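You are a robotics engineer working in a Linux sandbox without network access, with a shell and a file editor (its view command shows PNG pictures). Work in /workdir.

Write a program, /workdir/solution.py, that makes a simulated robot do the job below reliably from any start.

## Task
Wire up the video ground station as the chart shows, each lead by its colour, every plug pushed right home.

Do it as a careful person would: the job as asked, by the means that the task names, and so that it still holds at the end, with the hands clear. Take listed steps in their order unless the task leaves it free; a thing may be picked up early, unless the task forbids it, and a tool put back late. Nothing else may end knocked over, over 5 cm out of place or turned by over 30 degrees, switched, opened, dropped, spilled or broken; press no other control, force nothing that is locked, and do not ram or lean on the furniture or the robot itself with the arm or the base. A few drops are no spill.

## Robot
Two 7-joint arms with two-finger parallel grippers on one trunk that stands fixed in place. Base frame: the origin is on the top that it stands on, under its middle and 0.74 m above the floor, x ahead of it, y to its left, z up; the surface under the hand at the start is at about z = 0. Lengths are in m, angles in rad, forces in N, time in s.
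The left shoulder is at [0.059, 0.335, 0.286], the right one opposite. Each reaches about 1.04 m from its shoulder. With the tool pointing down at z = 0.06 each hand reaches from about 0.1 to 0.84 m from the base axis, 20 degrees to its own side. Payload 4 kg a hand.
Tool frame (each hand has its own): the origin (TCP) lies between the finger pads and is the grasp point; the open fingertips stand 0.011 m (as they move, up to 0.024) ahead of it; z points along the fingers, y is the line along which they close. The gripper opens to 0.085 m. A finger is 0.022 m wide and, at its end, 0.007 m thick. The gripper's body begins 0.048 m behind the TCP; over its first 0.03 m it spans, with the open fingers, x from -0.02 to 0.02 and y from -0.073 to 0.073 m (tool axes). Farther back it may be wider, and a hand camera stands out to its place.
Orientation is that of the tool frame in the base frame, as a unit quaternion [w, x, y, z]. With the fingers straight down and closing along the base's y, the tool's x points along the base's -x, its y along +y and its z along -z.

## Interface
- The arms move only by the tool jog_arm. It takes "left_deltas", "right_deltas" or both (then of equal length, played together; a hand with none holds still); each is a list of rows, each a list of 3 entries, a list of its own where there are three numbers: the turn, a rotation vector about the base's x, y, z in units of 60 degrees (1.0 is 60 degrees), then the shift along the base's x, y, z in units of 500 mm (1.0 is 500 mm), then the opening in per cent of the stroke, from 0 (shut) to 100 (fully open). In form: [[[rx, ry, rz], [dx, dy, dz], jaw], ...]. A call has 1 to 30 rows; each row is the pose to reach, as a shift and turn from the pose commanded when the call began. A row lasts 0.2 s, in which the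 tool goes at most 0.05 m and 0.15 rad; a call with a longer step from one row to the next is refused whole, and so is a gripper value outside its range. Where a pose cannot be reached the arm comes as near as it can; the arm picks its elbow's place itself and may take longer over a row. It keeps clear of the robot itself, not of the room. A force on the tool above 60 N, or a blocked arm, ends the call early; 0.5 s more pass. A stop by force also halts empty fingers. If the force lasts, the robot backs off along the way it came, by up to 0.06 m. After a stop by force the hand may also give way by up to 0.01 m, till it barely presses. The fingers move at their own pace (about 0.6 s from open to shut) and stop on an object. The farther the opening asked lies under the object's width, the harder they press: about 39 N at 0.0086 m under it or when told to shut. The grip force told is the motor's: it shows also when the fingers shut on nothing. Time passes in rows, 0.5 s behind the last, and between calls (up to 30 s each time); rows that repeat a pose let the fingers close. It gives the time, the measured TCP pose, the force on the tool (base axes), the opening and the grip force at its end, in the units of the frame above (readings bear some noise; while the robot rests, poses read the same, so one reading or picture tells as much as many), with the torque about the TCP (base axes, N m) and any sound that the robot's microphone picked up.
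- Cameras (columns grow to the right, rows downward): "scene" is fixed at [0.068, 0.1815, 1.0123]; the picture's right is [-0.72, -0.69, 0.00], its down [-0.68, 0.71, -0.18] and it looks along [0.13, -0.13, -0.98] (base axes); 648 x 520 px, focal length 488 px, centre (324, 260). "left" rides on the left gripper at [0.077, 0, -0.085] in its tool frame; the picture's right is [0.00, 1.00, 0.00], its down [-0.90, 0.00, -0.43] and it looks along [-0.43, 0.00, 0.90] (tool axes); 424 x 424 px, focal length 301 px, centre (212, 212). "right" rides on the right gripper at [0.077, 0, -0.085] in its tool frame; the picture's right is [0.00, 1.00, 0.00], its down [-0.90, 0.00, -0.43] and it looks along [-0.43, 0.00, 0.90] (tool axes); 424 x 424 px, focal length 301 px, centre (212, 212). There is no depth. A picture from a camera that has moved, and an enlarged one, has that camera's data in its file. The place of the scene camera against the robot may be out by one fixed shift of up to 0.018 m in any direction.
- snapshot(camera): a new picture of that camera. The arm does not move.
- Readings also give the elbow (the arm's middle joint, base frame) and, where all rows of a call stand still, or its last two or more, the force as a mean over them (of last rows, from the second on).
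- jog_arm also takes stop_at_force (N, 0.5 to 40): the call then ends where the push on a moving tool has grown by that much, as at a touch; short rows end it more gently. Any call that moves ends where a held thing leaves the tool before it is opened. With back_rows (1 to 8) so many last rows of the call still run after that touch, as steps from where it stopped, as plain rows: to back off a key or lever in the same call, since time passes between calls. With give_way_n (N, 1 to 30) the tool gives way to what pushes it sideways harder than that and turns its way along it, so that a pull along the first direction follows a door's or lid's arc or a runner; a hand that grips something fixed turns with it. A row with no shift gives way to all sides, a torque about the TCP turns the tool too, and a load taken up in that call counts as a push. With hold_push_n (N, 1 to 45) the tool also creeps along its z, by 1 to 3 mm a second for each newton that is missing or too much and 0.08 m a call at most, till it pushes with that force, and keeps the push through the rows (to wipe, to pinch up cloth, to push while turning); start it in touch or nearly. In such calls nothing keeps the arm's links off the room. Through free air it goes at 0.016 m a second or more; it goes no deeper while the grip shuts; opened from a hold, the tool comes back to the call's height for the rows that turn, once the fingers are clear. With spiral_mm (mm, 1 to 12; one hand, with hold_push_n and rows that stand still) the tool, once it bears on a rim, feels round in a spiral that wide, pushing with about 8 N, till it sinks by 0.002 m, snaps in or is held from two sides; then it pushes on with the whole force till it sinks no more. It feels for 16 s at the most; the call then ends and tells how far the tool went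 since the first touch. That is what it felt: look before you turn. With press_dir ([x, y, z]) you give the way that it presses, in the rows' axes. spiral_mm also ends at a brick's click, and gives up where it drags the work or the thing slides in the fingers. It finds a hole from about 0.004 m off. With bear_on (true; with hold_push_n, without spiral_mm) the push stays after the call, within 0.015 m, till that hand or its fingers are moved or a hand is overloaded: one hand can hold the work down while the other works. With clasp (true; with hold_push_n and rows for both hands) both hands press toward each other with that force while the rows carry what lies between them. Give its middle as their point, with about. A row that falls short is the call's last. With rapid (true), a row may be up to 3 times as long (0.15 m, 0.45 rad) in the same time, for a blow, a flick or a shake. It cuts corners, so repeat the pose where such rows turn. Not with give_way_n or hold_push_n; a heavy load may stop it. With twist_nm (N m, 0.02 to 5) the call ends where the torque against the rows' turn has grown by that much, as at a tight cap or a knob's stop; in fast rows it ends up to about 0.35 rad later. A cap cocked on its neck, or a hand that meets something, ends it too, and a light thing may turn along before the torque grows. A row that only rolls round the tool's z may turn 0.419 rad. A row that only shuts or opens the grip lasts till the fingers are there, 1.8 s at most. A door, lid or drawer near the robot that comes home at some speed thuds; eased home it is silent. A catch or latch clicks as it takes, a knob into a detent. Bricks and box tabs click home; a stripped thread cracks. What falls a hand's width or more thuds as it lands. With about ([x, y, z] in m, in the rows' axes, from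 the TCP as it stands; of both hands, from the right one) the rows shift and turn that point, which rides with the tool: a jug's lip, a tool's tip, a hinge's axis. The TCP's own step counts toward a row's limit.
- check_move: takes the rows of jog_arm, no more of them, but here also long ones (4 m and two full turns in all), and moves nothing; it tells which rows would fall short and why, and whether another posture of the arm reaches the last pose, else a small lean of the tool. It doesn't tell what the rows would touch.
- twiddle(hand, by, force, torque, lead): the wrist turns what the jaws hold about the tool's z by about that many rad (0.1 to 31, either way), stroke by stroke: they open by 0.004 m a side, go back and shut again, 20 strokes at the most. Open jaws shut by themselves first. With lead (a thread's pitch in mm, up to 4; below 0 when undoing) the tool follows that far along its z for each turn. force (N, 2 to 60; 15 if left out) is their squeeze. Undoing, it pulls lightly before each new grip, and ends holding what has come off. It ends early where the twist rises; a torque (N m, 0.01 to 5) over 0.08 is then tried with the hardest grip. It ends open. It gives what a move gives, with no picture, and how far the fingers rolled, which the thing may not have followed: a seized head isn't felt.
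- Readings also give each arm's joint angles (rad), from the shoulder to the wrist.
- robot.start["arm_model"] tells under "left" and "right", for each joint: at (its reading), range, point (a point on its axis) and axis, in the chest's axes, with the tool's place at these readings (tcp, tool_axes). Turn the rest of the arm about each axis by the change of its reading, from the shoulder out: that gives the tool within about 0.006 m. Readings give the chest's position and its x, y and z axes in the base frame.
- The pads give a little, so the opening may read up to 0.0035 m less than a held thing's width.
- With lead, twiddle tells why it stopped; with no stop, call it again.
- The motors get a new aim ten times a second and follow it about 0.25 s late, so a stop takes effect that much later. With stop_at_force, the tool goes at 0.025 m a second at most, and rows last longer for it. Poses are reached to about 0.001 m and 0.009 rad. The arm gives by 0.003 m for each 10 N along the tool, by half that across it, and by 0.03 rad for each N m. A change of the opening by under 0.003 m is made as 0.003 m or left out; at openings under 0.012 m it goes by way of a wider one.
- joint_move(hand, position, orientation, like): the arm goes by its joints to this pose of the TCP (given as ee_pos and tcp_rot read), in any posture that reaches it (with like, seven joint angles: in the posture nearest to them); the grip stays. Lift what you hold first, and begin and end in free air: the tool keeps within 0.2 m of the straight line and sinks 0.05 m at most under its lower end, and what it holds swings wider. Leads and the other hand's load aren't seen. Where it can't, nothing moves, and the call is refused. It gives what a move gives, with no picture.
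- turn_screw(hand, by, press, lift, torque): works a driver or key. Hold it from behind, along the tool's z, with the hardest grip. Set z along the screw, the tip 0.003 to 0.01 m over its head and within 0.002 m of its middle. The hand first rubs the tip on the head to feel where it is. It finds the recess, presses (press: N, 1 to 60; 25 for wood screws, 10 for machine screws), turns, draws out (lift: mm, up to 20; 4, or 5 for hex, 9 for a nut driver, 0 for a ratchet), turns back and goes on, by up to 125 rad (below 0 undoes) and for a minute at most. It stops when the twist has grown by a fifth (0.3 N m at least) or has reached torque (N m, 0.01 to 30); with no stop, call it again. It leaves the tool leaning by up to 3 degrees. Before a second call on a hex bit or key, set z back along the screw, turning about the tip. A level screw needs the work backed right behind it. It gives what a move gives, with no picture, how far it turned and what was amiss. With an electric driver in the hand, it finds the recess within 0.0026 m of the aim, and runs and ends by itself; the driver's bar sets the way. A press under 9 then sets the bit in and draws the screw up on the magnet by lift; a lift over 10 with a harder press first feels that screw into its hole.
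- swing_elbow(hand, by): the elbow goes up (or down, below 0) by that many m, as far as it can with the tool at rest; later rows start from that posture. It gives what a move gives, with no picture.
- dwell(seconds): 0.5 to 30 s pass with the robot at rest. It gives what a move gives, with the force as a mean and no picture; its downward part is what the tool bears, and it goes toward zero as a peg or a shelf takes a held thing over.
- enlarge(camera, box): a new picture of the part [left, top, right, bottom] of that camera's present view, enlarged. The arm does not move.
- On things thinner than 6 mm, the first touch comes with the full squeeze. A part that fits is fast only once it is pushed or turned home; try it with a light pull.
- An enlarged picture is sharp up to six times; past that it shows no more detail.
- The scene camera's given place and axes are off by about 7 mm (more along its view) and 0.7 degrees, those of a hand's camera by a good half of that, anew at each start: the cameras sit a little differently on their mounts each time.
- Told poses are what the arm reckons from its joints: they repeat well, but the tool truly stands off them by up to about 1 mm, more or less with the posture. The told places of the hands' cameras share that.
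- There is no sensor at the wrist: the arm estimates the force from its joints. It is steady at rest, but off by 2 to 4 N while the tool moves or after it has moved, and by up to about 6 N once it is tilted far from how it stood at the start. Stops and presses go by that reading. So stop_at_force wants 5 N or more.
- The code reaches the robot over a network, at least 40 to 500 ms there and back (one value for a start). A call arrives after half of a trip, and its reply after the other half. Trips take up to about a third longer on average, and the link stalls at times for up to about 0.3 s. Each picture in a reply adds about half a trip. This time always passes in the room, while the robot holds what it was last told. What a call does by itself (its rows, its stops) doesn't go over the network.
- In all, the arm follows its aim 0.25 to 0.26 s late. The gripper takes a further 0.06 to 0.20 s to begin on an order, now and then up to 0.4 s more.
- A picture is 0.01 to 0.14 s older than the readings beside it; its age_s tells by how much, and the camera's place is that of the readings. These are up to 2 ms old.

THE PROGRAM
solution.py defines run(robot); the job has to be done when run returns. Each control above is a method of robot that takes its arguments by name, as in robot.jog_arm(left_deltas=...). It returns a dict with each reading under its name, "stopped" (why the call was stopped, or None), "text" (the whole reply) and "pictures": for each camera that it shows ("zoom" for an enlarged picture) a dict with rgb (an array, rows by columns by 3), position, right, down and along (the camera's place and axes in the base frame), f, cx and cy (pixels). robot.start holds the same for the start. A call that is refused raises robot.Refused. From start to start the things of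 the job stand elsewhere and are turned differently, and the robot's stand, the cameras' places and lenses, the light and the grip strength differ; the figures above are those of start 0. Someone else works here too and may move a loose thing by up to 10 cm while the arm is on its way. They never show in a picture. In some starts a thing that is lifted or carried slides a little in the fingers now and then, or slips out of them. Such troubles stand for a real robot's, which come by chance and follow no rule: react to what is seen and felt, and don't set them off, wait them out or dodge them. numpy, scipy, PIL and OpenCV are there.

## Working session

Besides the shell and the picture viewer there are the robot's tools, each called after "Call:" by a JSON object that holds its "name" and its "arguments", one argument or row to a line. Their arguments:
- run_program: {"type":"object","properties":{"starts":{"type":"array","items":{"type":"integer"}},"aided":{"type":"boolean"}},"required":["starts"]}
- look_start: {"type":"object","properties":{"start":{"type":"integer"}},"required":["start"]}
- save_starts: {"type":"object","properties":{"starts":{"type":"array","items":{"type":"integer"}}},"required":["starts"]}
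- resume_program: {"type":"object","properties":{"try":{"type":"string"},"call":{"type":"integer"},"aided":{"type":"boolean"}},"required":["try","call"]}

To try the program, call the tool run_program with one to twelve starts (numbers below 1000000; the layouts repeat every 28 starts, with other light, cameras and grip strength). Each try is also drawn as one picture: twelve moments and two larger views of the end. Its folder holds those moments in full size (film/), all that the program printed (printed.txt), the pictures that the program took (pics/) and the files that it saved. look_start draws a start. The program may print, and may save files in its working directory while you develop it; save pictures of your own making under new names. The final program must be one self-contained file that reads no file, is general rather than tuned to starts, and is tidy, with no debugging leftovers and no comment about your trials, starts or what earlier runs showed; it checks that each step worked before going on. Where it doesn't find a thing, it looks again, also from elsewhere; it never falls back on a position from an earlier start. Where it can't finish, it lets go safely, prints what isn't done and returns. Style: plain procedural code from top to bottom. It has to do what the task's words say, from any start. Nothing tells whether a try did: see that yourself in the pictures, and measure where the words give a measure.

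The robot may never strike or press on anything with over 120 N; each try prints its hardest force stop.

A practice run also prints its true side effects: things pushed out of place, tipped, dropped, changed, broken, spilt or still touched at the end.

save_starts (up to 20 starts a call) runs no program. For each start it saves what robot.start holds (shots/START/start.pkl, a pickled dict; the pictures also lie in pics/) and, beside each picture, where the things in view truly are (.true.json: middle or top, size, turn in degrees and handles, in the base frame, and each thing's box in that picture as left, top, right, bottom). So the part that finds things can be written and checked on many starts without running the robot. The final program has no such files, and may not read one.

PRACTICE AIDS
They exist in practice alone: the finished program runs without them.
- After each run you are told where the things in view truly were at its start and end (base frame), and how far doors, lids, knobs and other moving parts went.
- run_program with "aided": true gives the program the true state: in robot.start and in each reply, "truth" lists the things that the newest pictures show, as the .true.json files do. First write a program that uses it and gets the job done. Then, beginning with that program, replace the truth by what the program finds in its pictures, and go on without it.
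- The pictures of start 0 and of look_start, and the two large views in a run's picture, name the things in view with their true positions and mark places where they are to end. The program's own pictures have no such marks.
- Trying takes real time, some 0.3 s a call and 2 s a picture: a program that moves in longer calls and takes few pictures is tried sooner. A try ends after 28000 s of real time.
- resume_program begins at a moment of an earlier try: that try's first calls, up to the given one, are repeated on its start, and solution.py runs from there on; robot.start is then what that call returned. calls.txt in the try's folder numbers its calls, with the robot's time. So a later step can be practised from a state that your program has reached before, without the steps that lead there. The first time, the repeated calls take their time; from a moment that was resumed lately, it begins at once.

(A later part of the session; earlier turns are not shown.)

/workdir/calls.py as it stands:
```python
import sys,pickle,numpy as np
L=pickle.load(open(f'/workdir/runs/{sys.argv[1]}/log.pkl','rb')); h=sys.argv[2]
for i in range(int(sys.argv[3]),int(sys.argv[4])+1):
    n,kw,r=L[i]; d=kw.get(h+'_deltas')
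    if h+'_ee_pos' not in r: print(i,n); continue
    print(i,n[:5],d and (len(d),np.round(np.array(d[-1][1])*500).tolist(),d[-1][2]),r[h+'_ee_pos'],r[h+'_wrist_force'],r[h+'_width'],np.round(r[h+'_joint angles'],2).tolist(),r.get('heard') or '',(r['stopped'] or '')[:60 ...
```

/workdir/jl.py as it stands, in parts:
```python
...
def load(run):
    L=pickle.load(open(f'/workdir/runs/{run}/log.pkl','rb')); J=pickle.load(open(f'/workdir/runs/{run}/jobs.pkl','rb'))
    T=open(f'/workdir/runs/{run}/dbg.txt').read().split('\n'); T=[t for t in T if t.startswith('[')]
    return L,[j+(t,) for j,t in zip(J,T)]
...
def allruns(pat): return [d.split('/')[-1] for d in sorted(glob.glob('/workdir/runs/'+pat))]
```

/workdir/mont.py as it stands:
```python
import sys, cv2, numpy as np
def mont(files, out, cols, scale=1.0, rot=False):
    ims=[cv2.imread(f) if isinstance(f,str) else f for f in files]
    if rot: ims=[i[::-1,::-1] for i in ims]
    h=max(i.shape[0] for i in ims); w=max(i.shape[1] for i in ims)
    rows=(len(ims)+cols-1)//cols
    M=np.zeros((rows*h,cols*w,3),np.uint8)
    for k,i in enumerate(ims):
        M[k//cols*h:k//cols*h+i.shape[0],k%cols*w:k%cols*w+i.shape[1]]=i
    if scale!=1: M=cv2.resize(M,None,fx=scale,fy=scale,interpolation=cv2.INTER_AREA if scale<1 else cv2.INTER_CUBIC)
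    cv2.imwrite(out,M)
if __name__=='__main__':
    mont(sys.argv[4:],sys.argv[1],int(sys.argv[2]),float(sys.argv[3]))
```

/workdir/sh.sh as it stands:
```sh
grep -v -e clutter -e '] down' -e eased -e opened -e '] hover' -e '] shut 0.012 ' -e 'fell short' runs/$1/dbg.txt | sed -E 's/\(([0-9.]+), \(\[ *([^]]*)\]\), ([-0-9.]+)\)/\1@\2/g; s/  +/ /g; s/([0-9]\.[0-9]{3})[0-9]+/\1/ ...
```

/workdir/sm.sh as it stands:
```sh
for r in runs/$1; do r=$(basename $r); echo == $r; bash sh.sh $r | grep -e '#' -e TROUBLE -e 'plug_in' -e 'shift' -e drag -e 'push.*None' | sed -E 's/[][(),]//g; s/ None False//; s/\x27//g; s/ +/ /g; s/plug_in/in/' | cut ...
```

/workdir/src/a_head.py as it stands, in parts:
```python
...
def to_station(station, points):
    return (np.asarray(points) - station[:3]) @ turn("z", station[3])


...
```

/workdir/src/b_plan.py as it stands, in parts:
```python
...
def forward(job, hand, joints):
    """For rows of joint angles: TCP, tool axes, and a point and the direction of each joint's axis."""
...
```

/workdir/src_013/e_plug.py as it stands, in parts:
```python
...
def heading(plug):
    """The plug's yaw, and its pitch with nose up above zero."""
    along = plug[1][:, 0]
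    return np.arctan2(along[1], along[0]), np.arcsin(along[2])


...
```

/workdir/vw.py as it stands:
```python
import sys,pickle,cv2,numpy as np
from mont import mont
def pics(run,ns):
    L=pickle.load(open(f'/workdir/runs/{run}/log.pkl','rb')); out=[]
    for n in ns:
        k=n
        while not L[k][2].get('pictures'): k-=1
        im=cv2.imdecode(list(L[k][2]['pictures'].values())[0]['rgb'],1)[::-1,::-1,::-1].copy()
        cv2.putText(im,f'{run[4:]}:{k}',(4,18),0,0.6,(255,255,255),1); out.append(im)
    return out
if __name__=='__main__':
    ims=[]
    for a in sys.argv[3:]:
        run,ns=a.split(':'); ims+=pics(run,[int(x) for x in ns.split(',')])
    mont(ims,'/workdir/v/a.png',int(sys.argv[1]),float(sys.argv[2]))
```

Call:
{"name": "run_program", "arguments": {
  "starts": [0,4,7,26],
  "aided": true
}}

```text
start 0: the program ran to its end; ended at 721 s after 408 calls; force stops 0; side effects: none; picture: runs/014_start0/film.png
truly, at the start (base frame, m): white power lead middle [0.249, 0.396, 0.003]; white power plug middle [0.339, 0.367, 0.006], turned -123.0 degrees; white power plug middle [0.312, 0.325, 0.006], turned -123.0 degrees; green video lead middle [0.114, 0.078, 0.003]; green video plug middle [0.201, 0.173, 0.006], turned -54.0 degrees; green video plug middle [0.225, 0.121, 0.006], turned -52.0 degrees; orange power lead middle [0.203, -0.017, 0.004]; orange power plug middle [0.306, -0.006, 0.006], turned -95.0 degrees; orange power plug middle [0.298, -0.056, 0.006], turned -101.0 degrees; red power lead middle [0.194, -0.149, 0.002]; red power plug middle [0.316, -0.139, 0.006], turned -94.0 degrees; red power plug middle [0.307, -0.188, 0.006], turned -100.0 degrees; yellow video lead middle [0.262, -0.251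, 0.003]; yellow video plug middle [0.358, -0.24, 0.006], turned -99.0 degrees; yellow video plug middle [0.35, -0.29, 0.006], turned -99.0 degrees; wiring chart middle [0.586, 0.06, 0.133], turned -90.0 degrees
truly, at the end (base frame, m): white power lead middle [0.298, 0.034, 0.025]; white power plug middle [0.376, 0.082, 0.048], turned -90.0 degrees; white power plug middle [0.376, -0.03, 0.048], turned -91.0 degrees; green video lead middle [0.269, -0.033, 0.016]; green video plug middle [0.379, 0.125, 0.048], turned -90.0 degrees; green video plug middle [0.378, -0.16, 0.048], turned -90.0 degrees; orange power lead middle [0.28, -0.134, 0.024]; orange power plug middle [0.376, -0.073, 0.048], turned -90.0 degrees; orange power plug middle [0.376, -0.205, 0.048], turned -90.0 degrees; red power lead middle [0.264, 0.149, 0.017]; red power plug middle [0.376, 0.282, 0.049], turned -90.0 degrees; red power plug middle [0.376, 0.013, 0.048], turned -90.0 degrees; yellow video lead middle [0.302, 0.205, 0.025]; yellow video plug middle [0.379, 0.168, 0.048], turned -90.0 degrees; yellow video plug middle [0.378, 0.238, 0.048], turned -90.0 degrees
real time 897 calls 408 troubles 0

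start 4: the program ran to its end; ended at 1029 s after 604 calls; force stops 0; side effects: none; picture: runs/014_start4/film.png
truly, at the start (base frame, m): white power lead middle [0.214, 0.332, 0.003]; white power plug middle [0.287, 0.392, 0.006], turned -66.0 degrees; white power plug middle [0.307, 0.346, 0.006], turned -66.0 degrees; green video lead middle [0.144, 0.142, 0.002]; green video plug middle [0.261, 0.182, 0.006], turned -83.0 degrees; green video plug middle [0.267, 0.132, 0.006], turned -83.0 degrees; orange power lead middle [0.223, -0.059, 0.004]; orange power plug middle [0.285, 0.019, 0.006], turned -55.0 degrees; orange power plug middle [0.315, -0.012, 0.006], turned -46.0 degrees; red power lead middle [0.24, -0.098, 0.002]; red power plug middle [0.356, -0.064, 0.006], turned -85.0 degrees; red power plug middle [0.359, -0.114, 0.006], turned -86.0 degrees; yellow video lead middle [0.239, -0.157, 0.005]; yellow video plug middle [0.336, -0.165, 0.006], turned -108.0 degrees; yellow video plug middle [0.317, -0.211, 0.006], turned -110.0 degrees; wiring chart middle [0.586, 0.06, 0.133], turned -90.0 degrees
truly, at the end (base frame, m): white power lead middle [0.291, 0.024, 0.022]; white power plug middle [0.376, 0.082, 0.048], turned -90.0 degrees; white power plug middle [0.376, -0.03, 0.048], turned -90.0 degrees; green video lead middle [0.26, -0.016, 0.021]; green video plug middle [0.378, 0.125, 0.048], turned -89.0 degrees; green video plug middle [0.378, -0.16, 0.048], turned -90.0 degrees; orange power lead middle [0.28, -0.131, 0.029]; orange power plug middle [0.376, -0.073, 0.048], turned -90.0 degrees; orange power plug middle [0.375, -0.204, 0.049], turned -92.0 degrees; red power lead middle [0.259, 0.157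, 0.028]; red power plug middle [0.376, 0.013, 0.048], turned -90.0 degrees; red power plug middle [0.376, 0.282, 0.048], turned 90.0 degrees; yellow video lead middle [0.29, 0.204, 0.022]; yellow video plug middle [0.378, 0.238, 0.048], turned -90.0 degrees; yellow video plug middle [0.378, 0.168, 0.048], turned -90.0 degrees
real time 1232 calls 604 troubles 5

start 7: the program ran to its end; ended at 636 s after 337 calls; force stops 0; side effects: none; picture: runs/014_start7/film.png
truly, at the start (base frame, m): white power lead middle [0.177, 0.356, 0.003]; white power plug middle [0.266, 0.385, 0.006], turned -87.0 degrees; white power plug middle [0.269, 0.335, 0.006], turned -87.0 degrees; green video lead middle [0.192, 0.165, 0.002]; green video plug middle [0.315, 0.152, 0.006], turned -108.0 degrees; green video plug middle [0.3, 0.104, 0.006], turned -108.0 degrees; orange power lead middle [0.186, 0.007, 0.004]; orange power plug middle [0.296, 0.034, 0.006], turned -87.0 degrees; orange power plug middle [0.277, -0.024, 0.006], turned -90.0 degrees; red power lead middle [0.172, -0.111, 0.002]; red power plug middle [0.278, -0.061, 0.006], turned -80.0 degrees; red power plug middle [0.297, -0.107, 0.006], turned -77.0 degrees; yellow video lead middle [0.235, -0.259, 0.003]; yellow video plug middle [0.327, -0.233, 0.006], turned -89.0 degrees; yellow video plug middle [0.328, -0.283, 0.006], turned -89.0 degrees; wiring chart middle [0.585, 0.09, 0.133], turned -90.0 degrees
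truly, at the end (base frame, m): white power lead middle [0.291, 0.023, 0.023]; white power plug middle [0.376, 0.082, 0.048], turned -89.0 degrees; white power plug middle [0.376, -0.03, 0.048], turned -90.0 degrees; green video lead middle [0.265, -0.024, 0.018]; green video plug middle [0.378, 0.125, 0.048], turned -90.0 degrees; green video plug middle [0.378, -0.16, 0.048], turned -90.0 degrees; orange power lead middle [0.281, -0.139, 0.024]; orange power plug middle [0.376, -0.073, 0.048], turned -90.0 degrees; orange power plug middle [0.376, -0.205, 0.048], turned -90.0 degrees; red power lead middle [0.263, 0.146, 0.017]; red power plug middle [0.376, 0.282, 0.048], turned -90.0 degrees; red power plug middle [0.376, 0.013, 0.048], turned -90.0 degrees; yellow video lead middle [0.302, 0.206, 0.025]; yellow video plug middle [0.378, 0.168, 0.048], turned -90.0 degrees; yellow video plug middle [0.378, 0.238, 0.048], turned -90.0 degrees
real time 750 calls 337 troubles 0

start 26: the program ran to its end; ended at 1437 s after 731 calls; force stops 0; side effects: none; picture: runs/014_start26/film.png
truly, at the start (base frame, m): white power lead middle [0.262, 0.41, 0.003]; white power plug middle [0.346, 0.451, 0.006], turned -79.0 degrees; white power plug middle [0.356, 0.402, 0.006], turned -79.0 degrees; green video lead middle [0.119, 0.171, 0.003]; green video plug middle [0.213, 0.251, 0.006], turned -60.0 degrees; green video plug middle [0.238, 0.208, 0.006], turned -62.0 degrees; orange power lead middle [0.206, 0.099, 0.002]; orange power plug middle [0.301, 0.139, 0.006], turned -82.0 degrees; orange power plug middle [0.309, 0.089, 0.006], turned -82.0 degrees; red power lead middle [0.195, -0.029, 0.002]; red power plug middle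 [0.299, 0.034, 0.006], turned -71.0 degrees; red power plug middle [0.315, -0.013, 0.006], turned -71.0 degrees; yellow video lead middle [0.211, -0.22, 0.003]; yellow video plug middle [0.275, -0.148, 0.006], turned -57.0 degrees; yellow video plug middle [0.302, -0.19, 0.006], turned -57.0 degrees; wiring chart middle [0.536, 0.11, 0.133], turned -90.0 degrees
truly, at the end (base frame, m): white power lead middle [0.241, 0.074, 0.024]; white power plug middle [0.326, 0.132, 0.048], turned -90.0 degrees; white power plug middle [0.326, 0.02, 0.048], turned -90.0 degrees; green video lead middle [0.214, 0.032, 0.018]; green video plug middle [0.329, 0.175, 0.048], turned -90.0 degrees; green video plug middle [0.328, -0.11, 0.048], turned -90.0 degrees; orange power lead middle [0.231, -0.086, 0.024]; orange power plug middle [0.326, -0.023, 0.048], turned -90.0 degrees; orange power plug middle [0.326, -0.155, 0.048], turned -90.0 degrees; red power lead middle [0.213, 0.196, 0.017]; red power plug middle [0.326, 0.332, 0.048], turned -90.0 degrees; red power plug middle [0.326, 0.063, 0.048], turned -90.0 degrees; yellow video lead middle [0.211, 0.246, 0.016]; yellow video plug middle [0.216, 0.314, 0.007], turned -47.0 degrees; yellow video plug middle [0.329, 0.288, 0.048], turned -90.0 degrees
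Not done: the yellow lead is not in the socket recorder AV IN
real time 1561 calls 731 troubles 32
```

```bash
cd /workdir && bash sm.sh '014_*' 130 34
```

```text
== 014_start0
32 shift red -0.197 -0.174 0. 96 left 0.0 0.0 0.001 0.0
65 in orange 9 40 left 0.42 -0.004 0.001 -0.192 0.0
95 in orange 7 40 left 0.2 -0.004 0.001 0.293 0.0
117 in green 8 40 left 0.42 -0.004 0.001 1.385 0.0
145 in green 3 40 right 0.42 -0.004 0.001 1.477 0.0
178 in white 6 600 right 0.08 -0.004 0.001 -0.574 0.0 -0.101 0.042 0. 0.386 -0.066 0.113 0.342 0.104
201 in white 4 0 False
201 shift white -0.182 0.066 0. 0 False
204 drag white -0.182 0.066 0. 12 right 0.223 0.025 0.024 -2.72 0. 0. 2.503
224 in white 4 40 right 0.2 -0.004 0.001 0.735 0.0
263 in red 5 600 left 0.2 -0.004 0.001 -0.027 0.0 -0.11 0.201 0. 0.554 0.714 0.126 -0.183 0.595
291 in red 0 40 right 0.42 -0.004 0.001 1.037 0.0
303 push 2.6 None -23. -7.2 8.1 0.012
306 push 6.3 None -4.7 -0.1 2.5 0.012
352 in yellow 1 600 left 0.2 -0.004 0.001 -0.156 0.5 -0.11 0.189 0. 0.372 0.392 0.119 0.03 0.115
380 in yellow 2 40 right 0.2 -0.004 0.001 -1.749 0.0
== 014_start26
34 shift red -0.2 -0.174 0. 52 left 0.3 0.0 0.001 0.0
55 in orange 9 40 left 0.42 -0.004 0.001 0.144 0.0
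81 in orange 7 40 left 0.42 -0.004 0.001 1.148 0.25
107 in green 8 40 right 0.42 -0.004 0.001 0.486 -0.5
131 in green 3 40 right 0.2 -0.004 0.001 1.271 0.0
160 shift white -0.08 0.228 0. 16 False
160 shift white -0.08 0.228 0. 76 False
164 drag white -0.08 0.228 0. 156 right 0.291 0.379 0.026 -2.456 -0.35 0. 0.221
184 in white 6 600 right 0.2 -0.004 0.001 0.629 0.0 -0.11 0.048 0. 0.381 -0.067 0.113 0.342 0.104
208 in white 4 40 right 0.2 -0.004 0.001 0.759 0.0
237 in red 0 0 False
241 shift red -0.107 -0.123 0. 88 left 0.0 0.0 0.001 0.0
259 in red 0 0 False
266 in red 5 600 left 0.2 -0.004 0.001 0.007 0.0 -0.11 0.201 0. 0.607 0.041 0.586 0.186 0.166
297 in red 0 40 right 0.2 -0.004 0.001 1.190 0.25
338 shift yellow -0.08 -0.132 0. 76 left 0.3 0.0 0.001 0.0
360 in yellow 1 600 right 0.2 -0.004 0.001 0.234 0.0 -0.11 0.189 0. 0.372 0.062 0.141 0.31 0.128
385 in yellow 2 0 False
385 shift yellow -0.08 0.156 0. 0 False
388 drag yellow -0.08 0.156 0. 68 False
388 TROUBLE yellow no hand can get at the yellow lead
396 in yellow 2 0 False
396 shift yellow -0.08 0.156 0. 0 False
399 drag yellow -0.08 0.156 0. 72 False
399 TROUBLE yellow no hand can get at the yellow lead
407 in yellow 2 0 False
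407 shift yellow -0.08 0.156 0. 0 False
410 drag yellow -0.08 0.156 0. 72 False
410 TROUBLE yellow no hand can get at the yellow lead
418 in yellow 2 0 False
418 shift yellow -0.08 0.156 0. 0 False
421 drag yellow -0.08 0.156 0. 72 False
421 TROUBLE yellow no hand can get at the yellow lead
429 in yellow 2 0 False
== 014_start4
35 shift red -0.209 -0.192 0. 84 left 0.3 0.0 0.001 0.0
56 in orange 9 40 left 0.42 -0.004 0.001 0.763 0.0
82 in orange 7 40 left 0.2 -0.004 0.001 1.083 0.0
109 in green 8 40 right 0.42 -0.004 0.001 0.128 -0.5
133 in green 3 40 right 0.2 -0.004 0.001 1.310 0.0
157 in white 6 600 right 0.2 -0.004 0.001 0.418 0.0 -0.11 0.048 0. 0.388 -0.142 0.262 -0.068 0.114
183 in white 4 40 right 0.2 -0.004 0.001 0.899 0.0
214 in red 5 600 left 0.2 -0.004 0.004 -0.612 0.0 -0.11 0.201 0. 0.6 0.346 0.3 -0.408 0.247
 # 224 jog_arm None | stopped in row 11 left hand: the arm was blocked upper arm on something outside; the commanded pose is now
224 TROUBLE red stopped in row 11 left hand: the arm was blocked upper arm on something outside; the commanded pose is now the mea
 # 226 jog_arm thud | 
238 in red 5 20 right 0.42 -0.008 0.001 -0.552 0.0
279 drag red -0.116 0.153 0. 88 False
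279 TROUBLE red no hand can get at the red lead
307 drag red -0.116 0.153 0. 92 False
307 TROUBLE red no hand can get at the red lead
335 drag red -0.122 0.15 0. 84 False
335 TROUBLE red no hand can get at the red lead
363 drag red -0.116 0.153 0. 88 False
363 TROUBLE red no hand can get at the red lead
377 shift yellow -0.107 -0.123 0. 0 False
377 shift yellow -0.107 -0.123 0. 0 False
383 drag yellow -0.107 -0.123 0. 84 left 0.201 -0.146 0.024 0.252 0. 0. 0.171
411 in yellow 1 600 right 0.2 -0.004 0.001 -0.786 0.0 -0.11 0.189 0. 0.378 0.112 0.284 0.027 0.091
 # 417 jog_arm pop thud | 
448 in orange 7 40 right 0.2 -0.004 0.001 0.186 0.0
490 drag yellow -0.11 0.174 0. 164 right 0.251 0.136 0.024 -0.482 0. 0. -0.188
509 in yellow 2 40 right 0.2 -0.004 0.001 -1.226 0.0
548 in red 0 0 False
548 shift red -0.149 0.126 0. 0 False
554 drag red -0.149 0.126 0. 60 right 0.291 0.062 0.024 -1.206 0. 0. 0.052
574 in red 0 40 right 0.2 -0.004 0.001 0.762 0.0
== 014_start7
33 shift red -0.17 -0.195 0. 96 left 0.0 0.0 0.001 0.0
60 in orange 9 40 left 0.42 -0.004 0.001 -0.002 0.0
85 in orange 7 40 left 0.2 -0.004 0.001 1.099 0.0
113 in green 8 40 right 0.42 -0.004 0.001 -0.309 -0.5
135 in green 3 40 right 0.2 -0.004 0.001 0.994 0.0
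161 in white 6 600 right 0.2 -0.004 0.001 0.053 0.0 -0.11 0.048 0. 0.381 -0.064 0.113 0.342 0.104
187 in white 4 40 right 0.2 -0.004 0.001 0.811 0.0
222 in red 5 600 left 0.2 -0.004 0.001 -0.137 0.0 -0.11 0.201 0. 0.555 0.715 0.126 -0.183 0.595
249 in red 0 40 right 0.2 -0.004 0.001 0.884 0.0
281 in yellow 1 600 left 0.2 -0.004 0.001 0.018 0.5 -0.11 0.189 0. 0.373 0.393 0.119 0.03 0.115
309 in yellow 2 40 right 0.2 -0.004 0.001 -1.725 0.0
```

View /workdir/runs/014_start7/film.png

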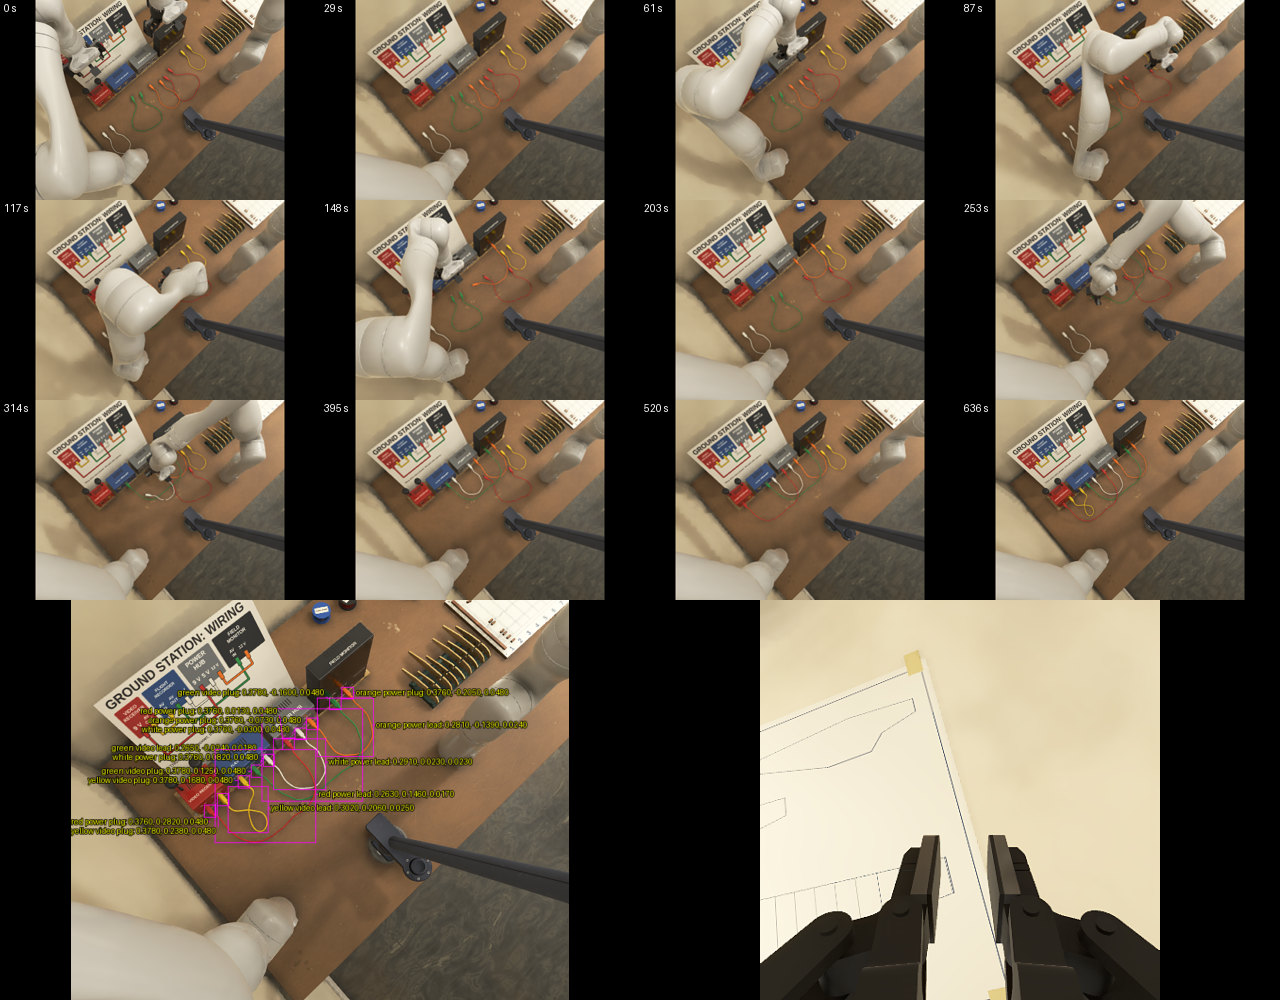

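```bash
cd /workdir && python calls.py 014_start4 left 219 228 | cut -c1-190; python - <<'E'
from jl import *
L,J=load('014_start4')
r=L[224][2]; print(r['text'][:600]); 
j=np.array(r['left_joint angles']); t,a,p,_=forward(job,'left',j[None]); print(t,p[0,[1,3,5]],r['left_elbow'])
for run in allruns('014_*'):
    L,J=load(run); want=None
    for n,tag,j,tables,plug,txt in J:
        if tag=='plug_in' and ' 600 ' in txt and 'False' not in txt: want=txt; continue
        if tag=='measure' and want and plug:
            print(run[4:],n,want.split()[2:4],want[want.index(') [')+2:][:75],'->',to_station(j['station'],plug[0]).round(3),np.degrees(heading(plug)).round()); want=None
E
python vw.py 4 1.0 014_start0:194,284,372 014_start26:378 014_start7:180,242,302 014_start4:260
```

```text
219 jog_a (1, [-1.0, 0.0, -0.0], 25) [0.1778, -0.192, 0.0505] [-1.3, 0.8, -0.4] 0.0208 [1.1, 0.84, -0.53, 1.66, 0.79, 0.76, 1.7]  
220 jog_a (3, [3.0, -3.0, -22.0], 25) [0.1806, -0.1958, 0.0291] [-0.3, 0.5, -0.1] 0.0208 [1.11, 0.87, -0.5, 1.66, 0.83, 0.72, 1.68]  
221 jog_a (1, [0.0, 0.0, 0.0], 0) [0.1806, -0.1958, 0.0292] [-0.2, 0.3, 0.2] 0.012 [1.11, 0.87, -0.5, 1.66, 0.83, 0.72, 1.68]  
222 jog_a (26, [58.0, -10.0, 481.0], 0) [0.2388, -0.2057, 0.5086] [-1.0, 0.1, -2.2] 0.012 [0.88, 0.35, -0.78, 1.02, 0.54, 1.4, 2.11]  
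223 jog_a (26, [96.0, 391.0, 91.0], 0) [0.3347, 0.1858, 0.6007] [-0.5, 0.5, -0.7] 0.012 [0.24, -0.24, -0.08, 1.21, -0.14, 1.67, 2.44]  
224 jog_a (26, [-83.0, -100.0, -368.0], 0) [0.2832, 0.2229, 0.5044] [0.2, -0.7, -1.2] 0.012 [0.11, -0.46, -0.06, 1.65, -0.21, 1.5, 2.53]  stopped in row 11 (left hand): the arm was blocked (
225 jog_a (22, [-22.0, -8.0, -418.0], 0) [0.2654, 0.2153, 0.1448] [1.2, -0.4, -0.3] 0.012 [-0.44, 0.33, -1.51, 2.53, 0.98, 0.76, 0.93]  
226 jog_a (1, [0.0, 0.0, 0.0], 25) [0.2654, 0.2149, 0.145] [1.1, -0.5, -0.1] 0.0208 [-0.44, 0.33, -1.51, 2.53, 0.98, 0.76, 0.93] thud 
227 joint None [0.329, 0.1725, 0.2072] [0.0, -0.6, -0.6] 0.0208 [0.04, 0.26, -0.9, 2.06, 0.53, 1.05, 1.62]  
228 joint None [0.3505, 0.077, 0.321] [-0.4, 0.6, -0.9] 0.0208 [0.5, 0.2, -0.3, 1.59, 0.11, 1.36, 2.29]  
t: 397.1
left_ee_pos: [0.2832, 0.2229, 0.5044]
left_tcp_rot: [0.172, -0.197, 0.951, -0.166]
left_wrist_force: [0.2, -0.7, -1.2]
left_ft_torque: [-0.05, 0.36, -0.25]
left_width: 0.012
left_finger_force: 39.3
left_joint angles: [0.108, -0.459, -0.059, 1.651, -0.206, 1.497, 2.534]
left_elbow: [-0.125, 0.3559, 0.6632]
right_ee_pos: [0.4684, -0.3285, 0.7599]
right_tcp_rot: [0.403, 0.155, 0.899, 0.07]
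right_wrist_force: [0.5, -2.1, 2.8]
right_ft_torque: [-0.03, 0.24, 0.25]
right_width: 0.0208
right_finger_force: 0.1
right_joint angles: [0.22, -0.005, 0.222, 0.606, -0.002, 1.7, 2.801]
right_elbow: [0
[[0.284 0.223 0.505]] [[ 0.061  0.335  0.286]
 [-0.125  0.355  0.663]
 [ 0.162  0.299  0.779]] [-0.125, 0.3559, 0.6632]
start0 201 ['white', '6'] [-0.101  0.042  0.   ] (([ 0.386, -0.066,  0.113,  0.342]), 0.1045473213912 -> [-0.123  0.065  0.006] [47. -1.]
start0 288 ['red', '5'] [-0.11   0.201  0.   ] (([ 0.554,  0.714,  0.126, -0.183]), 0.5957291390900 -> [-0.053  0.253  0.005] [59. -1.]
start0 377 ['yellow', '1'] [-0.11   0.189  0.   ] (([0.372, 0.392, 0.119, 0.03 ]), 0.11555561607443701 -> [-0.117  0.154  0.006] [-100.    0.]
start26 207 ['white', '6'] [-0.11   0.048  0.   ] (([ 0.381, -0.067,  0.113,  0.342]), 0.1045473213912 -> [-0.124  0.05   0.007] [44. -4.]
start26 294 ['red', '5'] [-0.11   0.201  0.   ] (([0.607, 0.041, 0.586, 0.186]), 0.16621002466171456 -> [-0.09   0.24   0.006] [68. -1.]
start26 385 ['yellow', '1'] [-0.11   0.189  0.   ] (([0.372, 0.062, 0.141, 0.31 ]), 0.128396688862246) -> [-0.126  0.262  0.007] [43. -2.]
start4 182 ['white', '6'] [-0.11   0.048  0.   ] (([ 0.388, -0.142,  0.262, -0.068]), 0.1149309297568 -> [-0.126  0.081  0.006] [52. -2.]
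start4 237 ['red', '5'] [-0.11   0.201  0.   ] (([ 0.6  ,  0.346,  0.3  , -0.408]), 0.2477546136766 -> [-0.188  0.13   0.006] [-32.  -1.]
start4 447 ['yellow', '1'] [-0.11   0.189  0.   ] (([0.378, 0.112, 0.284, 0.027]), 0.09161766653586811 -> [-0.08  -0.002  0.006] [11. -0.]
start7 186 ['white', '6'] [-0.11   0.048  0.   ] (([ 0.381, -0.064,  0.113,  0.342]), 0.1045473213912 -> [-0.116  0.08   0.006] [46. -2.]
start7 248 ['red', '5'] [-0.11   0.201  0.   ] (([ 0.555,  0.715,  0.126, -0.183]), 0.5957291390900 -> [-0.114  0.165  0.005] [51. -0.]
start7 306 ['yellow', '1'] [-0.11   0.189  0.   ] (([0.373, 0.393, 0.119, 0.03 ]), 0.11555561607443701 -> [-0.115  0.151  0.006] [-99.  -0.]
```

View /workdir/v/a.png

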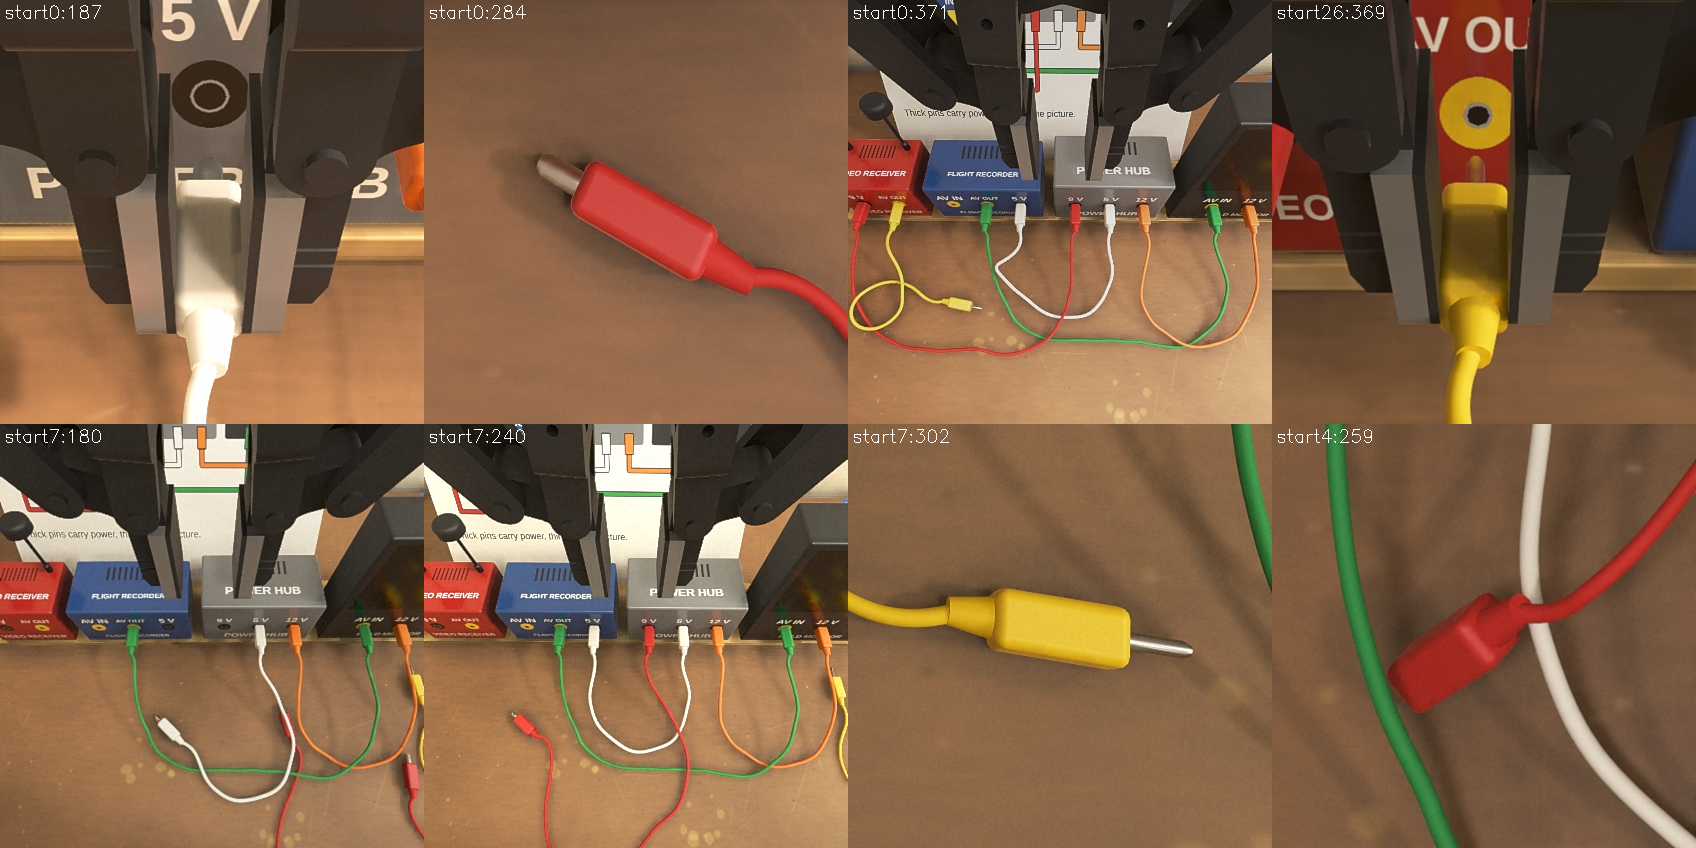

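```bash
cd /workdir && python - <<'E'
import pickle,glob,numpy as np
np.set_printoptions(precision=3,suppress=True)
E=[]
for f in sorted(glob.glob('runs/01[2-4]_*/log.pkl')):
    L=pickle.load(open(f,'rb')); J=pickle.load(open(f.replace('log','jobs'),'rb')); sy=J[0][2]['station'][1]
    for n,(a,k,r) in enumerate(L):
        if 'left_elbow' in r: E.append([*r['left_elbow'],r['left_elbow'][1]-sy,*r['left_joint angles'][:3],'blocked' in str(r['stopped']),int(f[5:8]),int(f.split('start')[1].split('/')[0]),n])
E=np.array(E); print(E[E[:,0].argsort()[:6]]); print(E[(-E[:,3]).argsort()[:4]]); print(E[E[:,7]>0])
E
python vw.py 4 1.0 014_start26:377,385,387 014_start4:239,252,278,410,441
```

```text
[[ -0.126   0.37    0.661   0.32    0.183  -0.463  -0.41    0.     14.
   26.    275.   ]
 [ -0.125   0.356   0.663   0.355   0.108  -0.459  -0.059   1.     14.
    4.    224.   ]
 [ -0.035   0.359   0.695   0.358   0.244  -0.237  -0.077   0.     14.
    4.    223.   ]
 [ -0.022   0.353   0.698   0.303   0.211  -0.206   0.105   0.     14.
   26.     98.   ]
 [ -0.022   0.37    0.697   0.32    0.393  -0.213  -0.344   0.     14.
   26.    100.   ]
 [ -0.02    0.328   0.699   0.328  -0.113  -0.183  -0.658   0.     13.
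    7.     79.   ]]
[[  0.172   0.395   0.686   0.394  -0.435   0.328  -1.51    0.     14.
    4.    226.   ]
 [  0.173   0.395   0.686   0.394  -0.435   0.328  -1.508   0.     14.
    4.    225.   ]
 [  0.006   0.36    0.702   0.36    0.419  -0.145  -0.225   0.     12.
    7.    226.   ]
 [ -0.035   0.359   0.695   0.358   0.244  -0.237  -0.077   0.     14.
    4.    223.   ]]
[[  0.059   0.336   0.707   0.336  -0.014  -0.002  -0.016   1.     12.
    0.     96.   ]
 [ -0.125   0.356   0.663   0.355   0.108  -0.459  -0.059   1.     14.
    4.    224.   ]]
```

View /workdir/v/a.png

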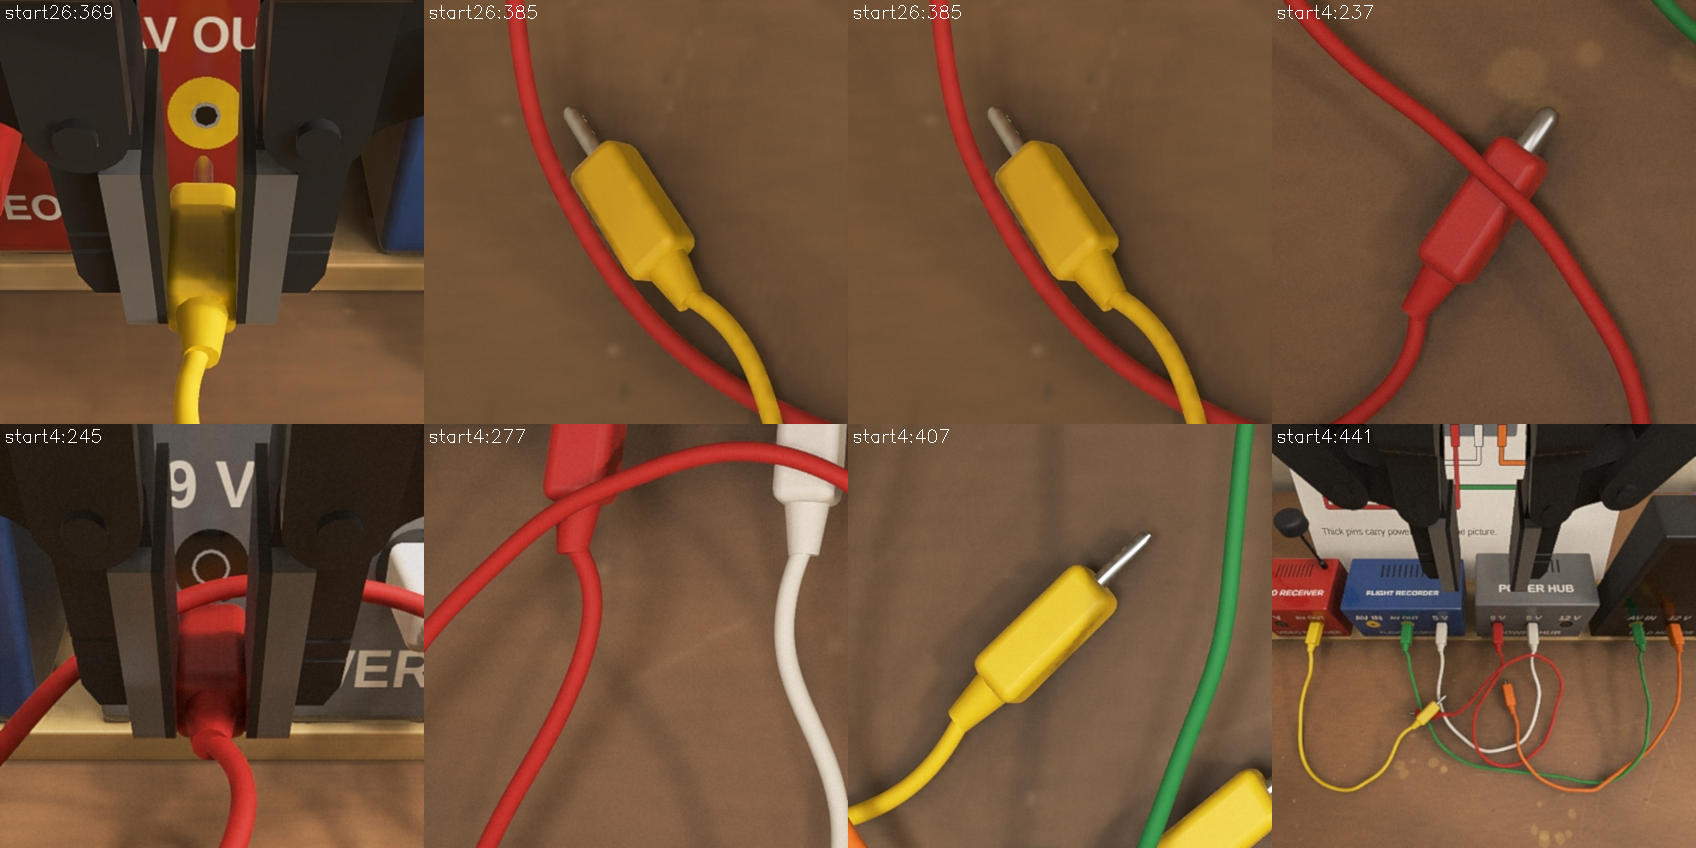

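```bash
cd /workdir && python calls.py 014_start7 right 166 169 | cut -c1-100; python calls.py 014_start7 left 227 232 | cut -c1-100;python calls.py 014_start7 left 286 290 | cut -c1-100; sed -n '228,232p' runs/014_start7/calls.txt | cut -c1-100
cat > solution.py <<'E'
import numpy as np
def run(robot):
    for k in range(7):
        r=robot.snapshot(camera='scene')
        P=[t['centre'] for t in r['truth'] if t['name']=='red power plug']
        print(r.get('t'),P)
        if k>2: r=robot.dwell(seconds=0.8)
    print(r['left_ee_pos'],r['left_tcp_rot'])
E
```

```text
166 jog_a (1, [0.0, 0.0, -1.0], 25) [0.2549, 0.3363, 0.0467] [0.6, -1.2, 0.6] 0.0208 [1.31, 1.15, -0
167 jog_a (3, [5.0, 1.0, -20.0], 25) [0.26, 0.3372, 0.027] [1.7, -0.7, 1.0] 0.0208 [1.3, 1.18, -0.19
168 jog_a (1, [0.0, 0.0, 0.0], 0) [0.26, 0.3373, 0.0273] [1.8, -0.5, 1.2] 0.012 [1.3, 1.18, -0.19, 0
169 jog_a (26, [63.0, -84.0, 353.0], 0) [0.3223, 0.2528, 0.3806] [2.2, -1.3, 0.4] 0.012 [1.02, 0.6, 
227 jog_a (1, [0.0, 0.0, 0.0], 0) [0.2127, -0.1937, 0.0265] [0.0, 1.2, 0.7] 0.012 [1.1, 0.92, -0.5, 
228 jog_a (26, [37.0, -15.0, 496.0], 0) [0.2488, -0.2094, 0.5219] [-0.4, 0.8, -1.0] 0.012 [0.88, 0.4
229 jog_a (26, [89.0, 446.0, 15.0], 0) [0.3372, 0.2375, 0.538] [-0.7, 1.1, 1.0] 0.012 [0.07, -0.14, 
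230 jog_a (26, [-88.0, -191.0, -392.0], 0) [0.2494, 0.0466, 0.1458] [0.4, 0.5, -0.7] 0.012 [0.5, 0.3
231 jog_a (8, [87.0, -33.0, -76.0], 0) [0.3378, 0.0139, 0.0699] [0.5, 0.7, 1.2] 0.012 [0.53, 0.65, -
232 enlarge
286 jog_a (1, [0.0, 0.0, 0.0], 0) [0.3162, -0.283, 0.0265] [-0.1, 0.7, 1.1] 0.012 [1.11, 1.12, -0.38
287 jog_a (26, [11.0, 64.0, 342.0], 0) [0.3266, -0.2185, 0.3685] [0.4, 0.8, 0.9] 0.012 [0.8, 0.49, -
288 jog_a (26, [-5.0, 427.0, -53.0], 0) [0.3221, 0.2081, 0.3149] [1.8, -0.3, 0.5] 0.012 [0.15, -0.07
289 jog_a (17, [13.0, 20.0, -249.0], 0) [0.3356, 0.2284, 0.0662] [-0.3, 1.7, 2.1] 0.012 [0.57, 0.64,
290 enlarge
228 416.3 s jog_arm
229 422.3 s jog_arm
230 428.4 s jog_arm
231 430.9 s jog_arm
232 431.1 s enlarge
```

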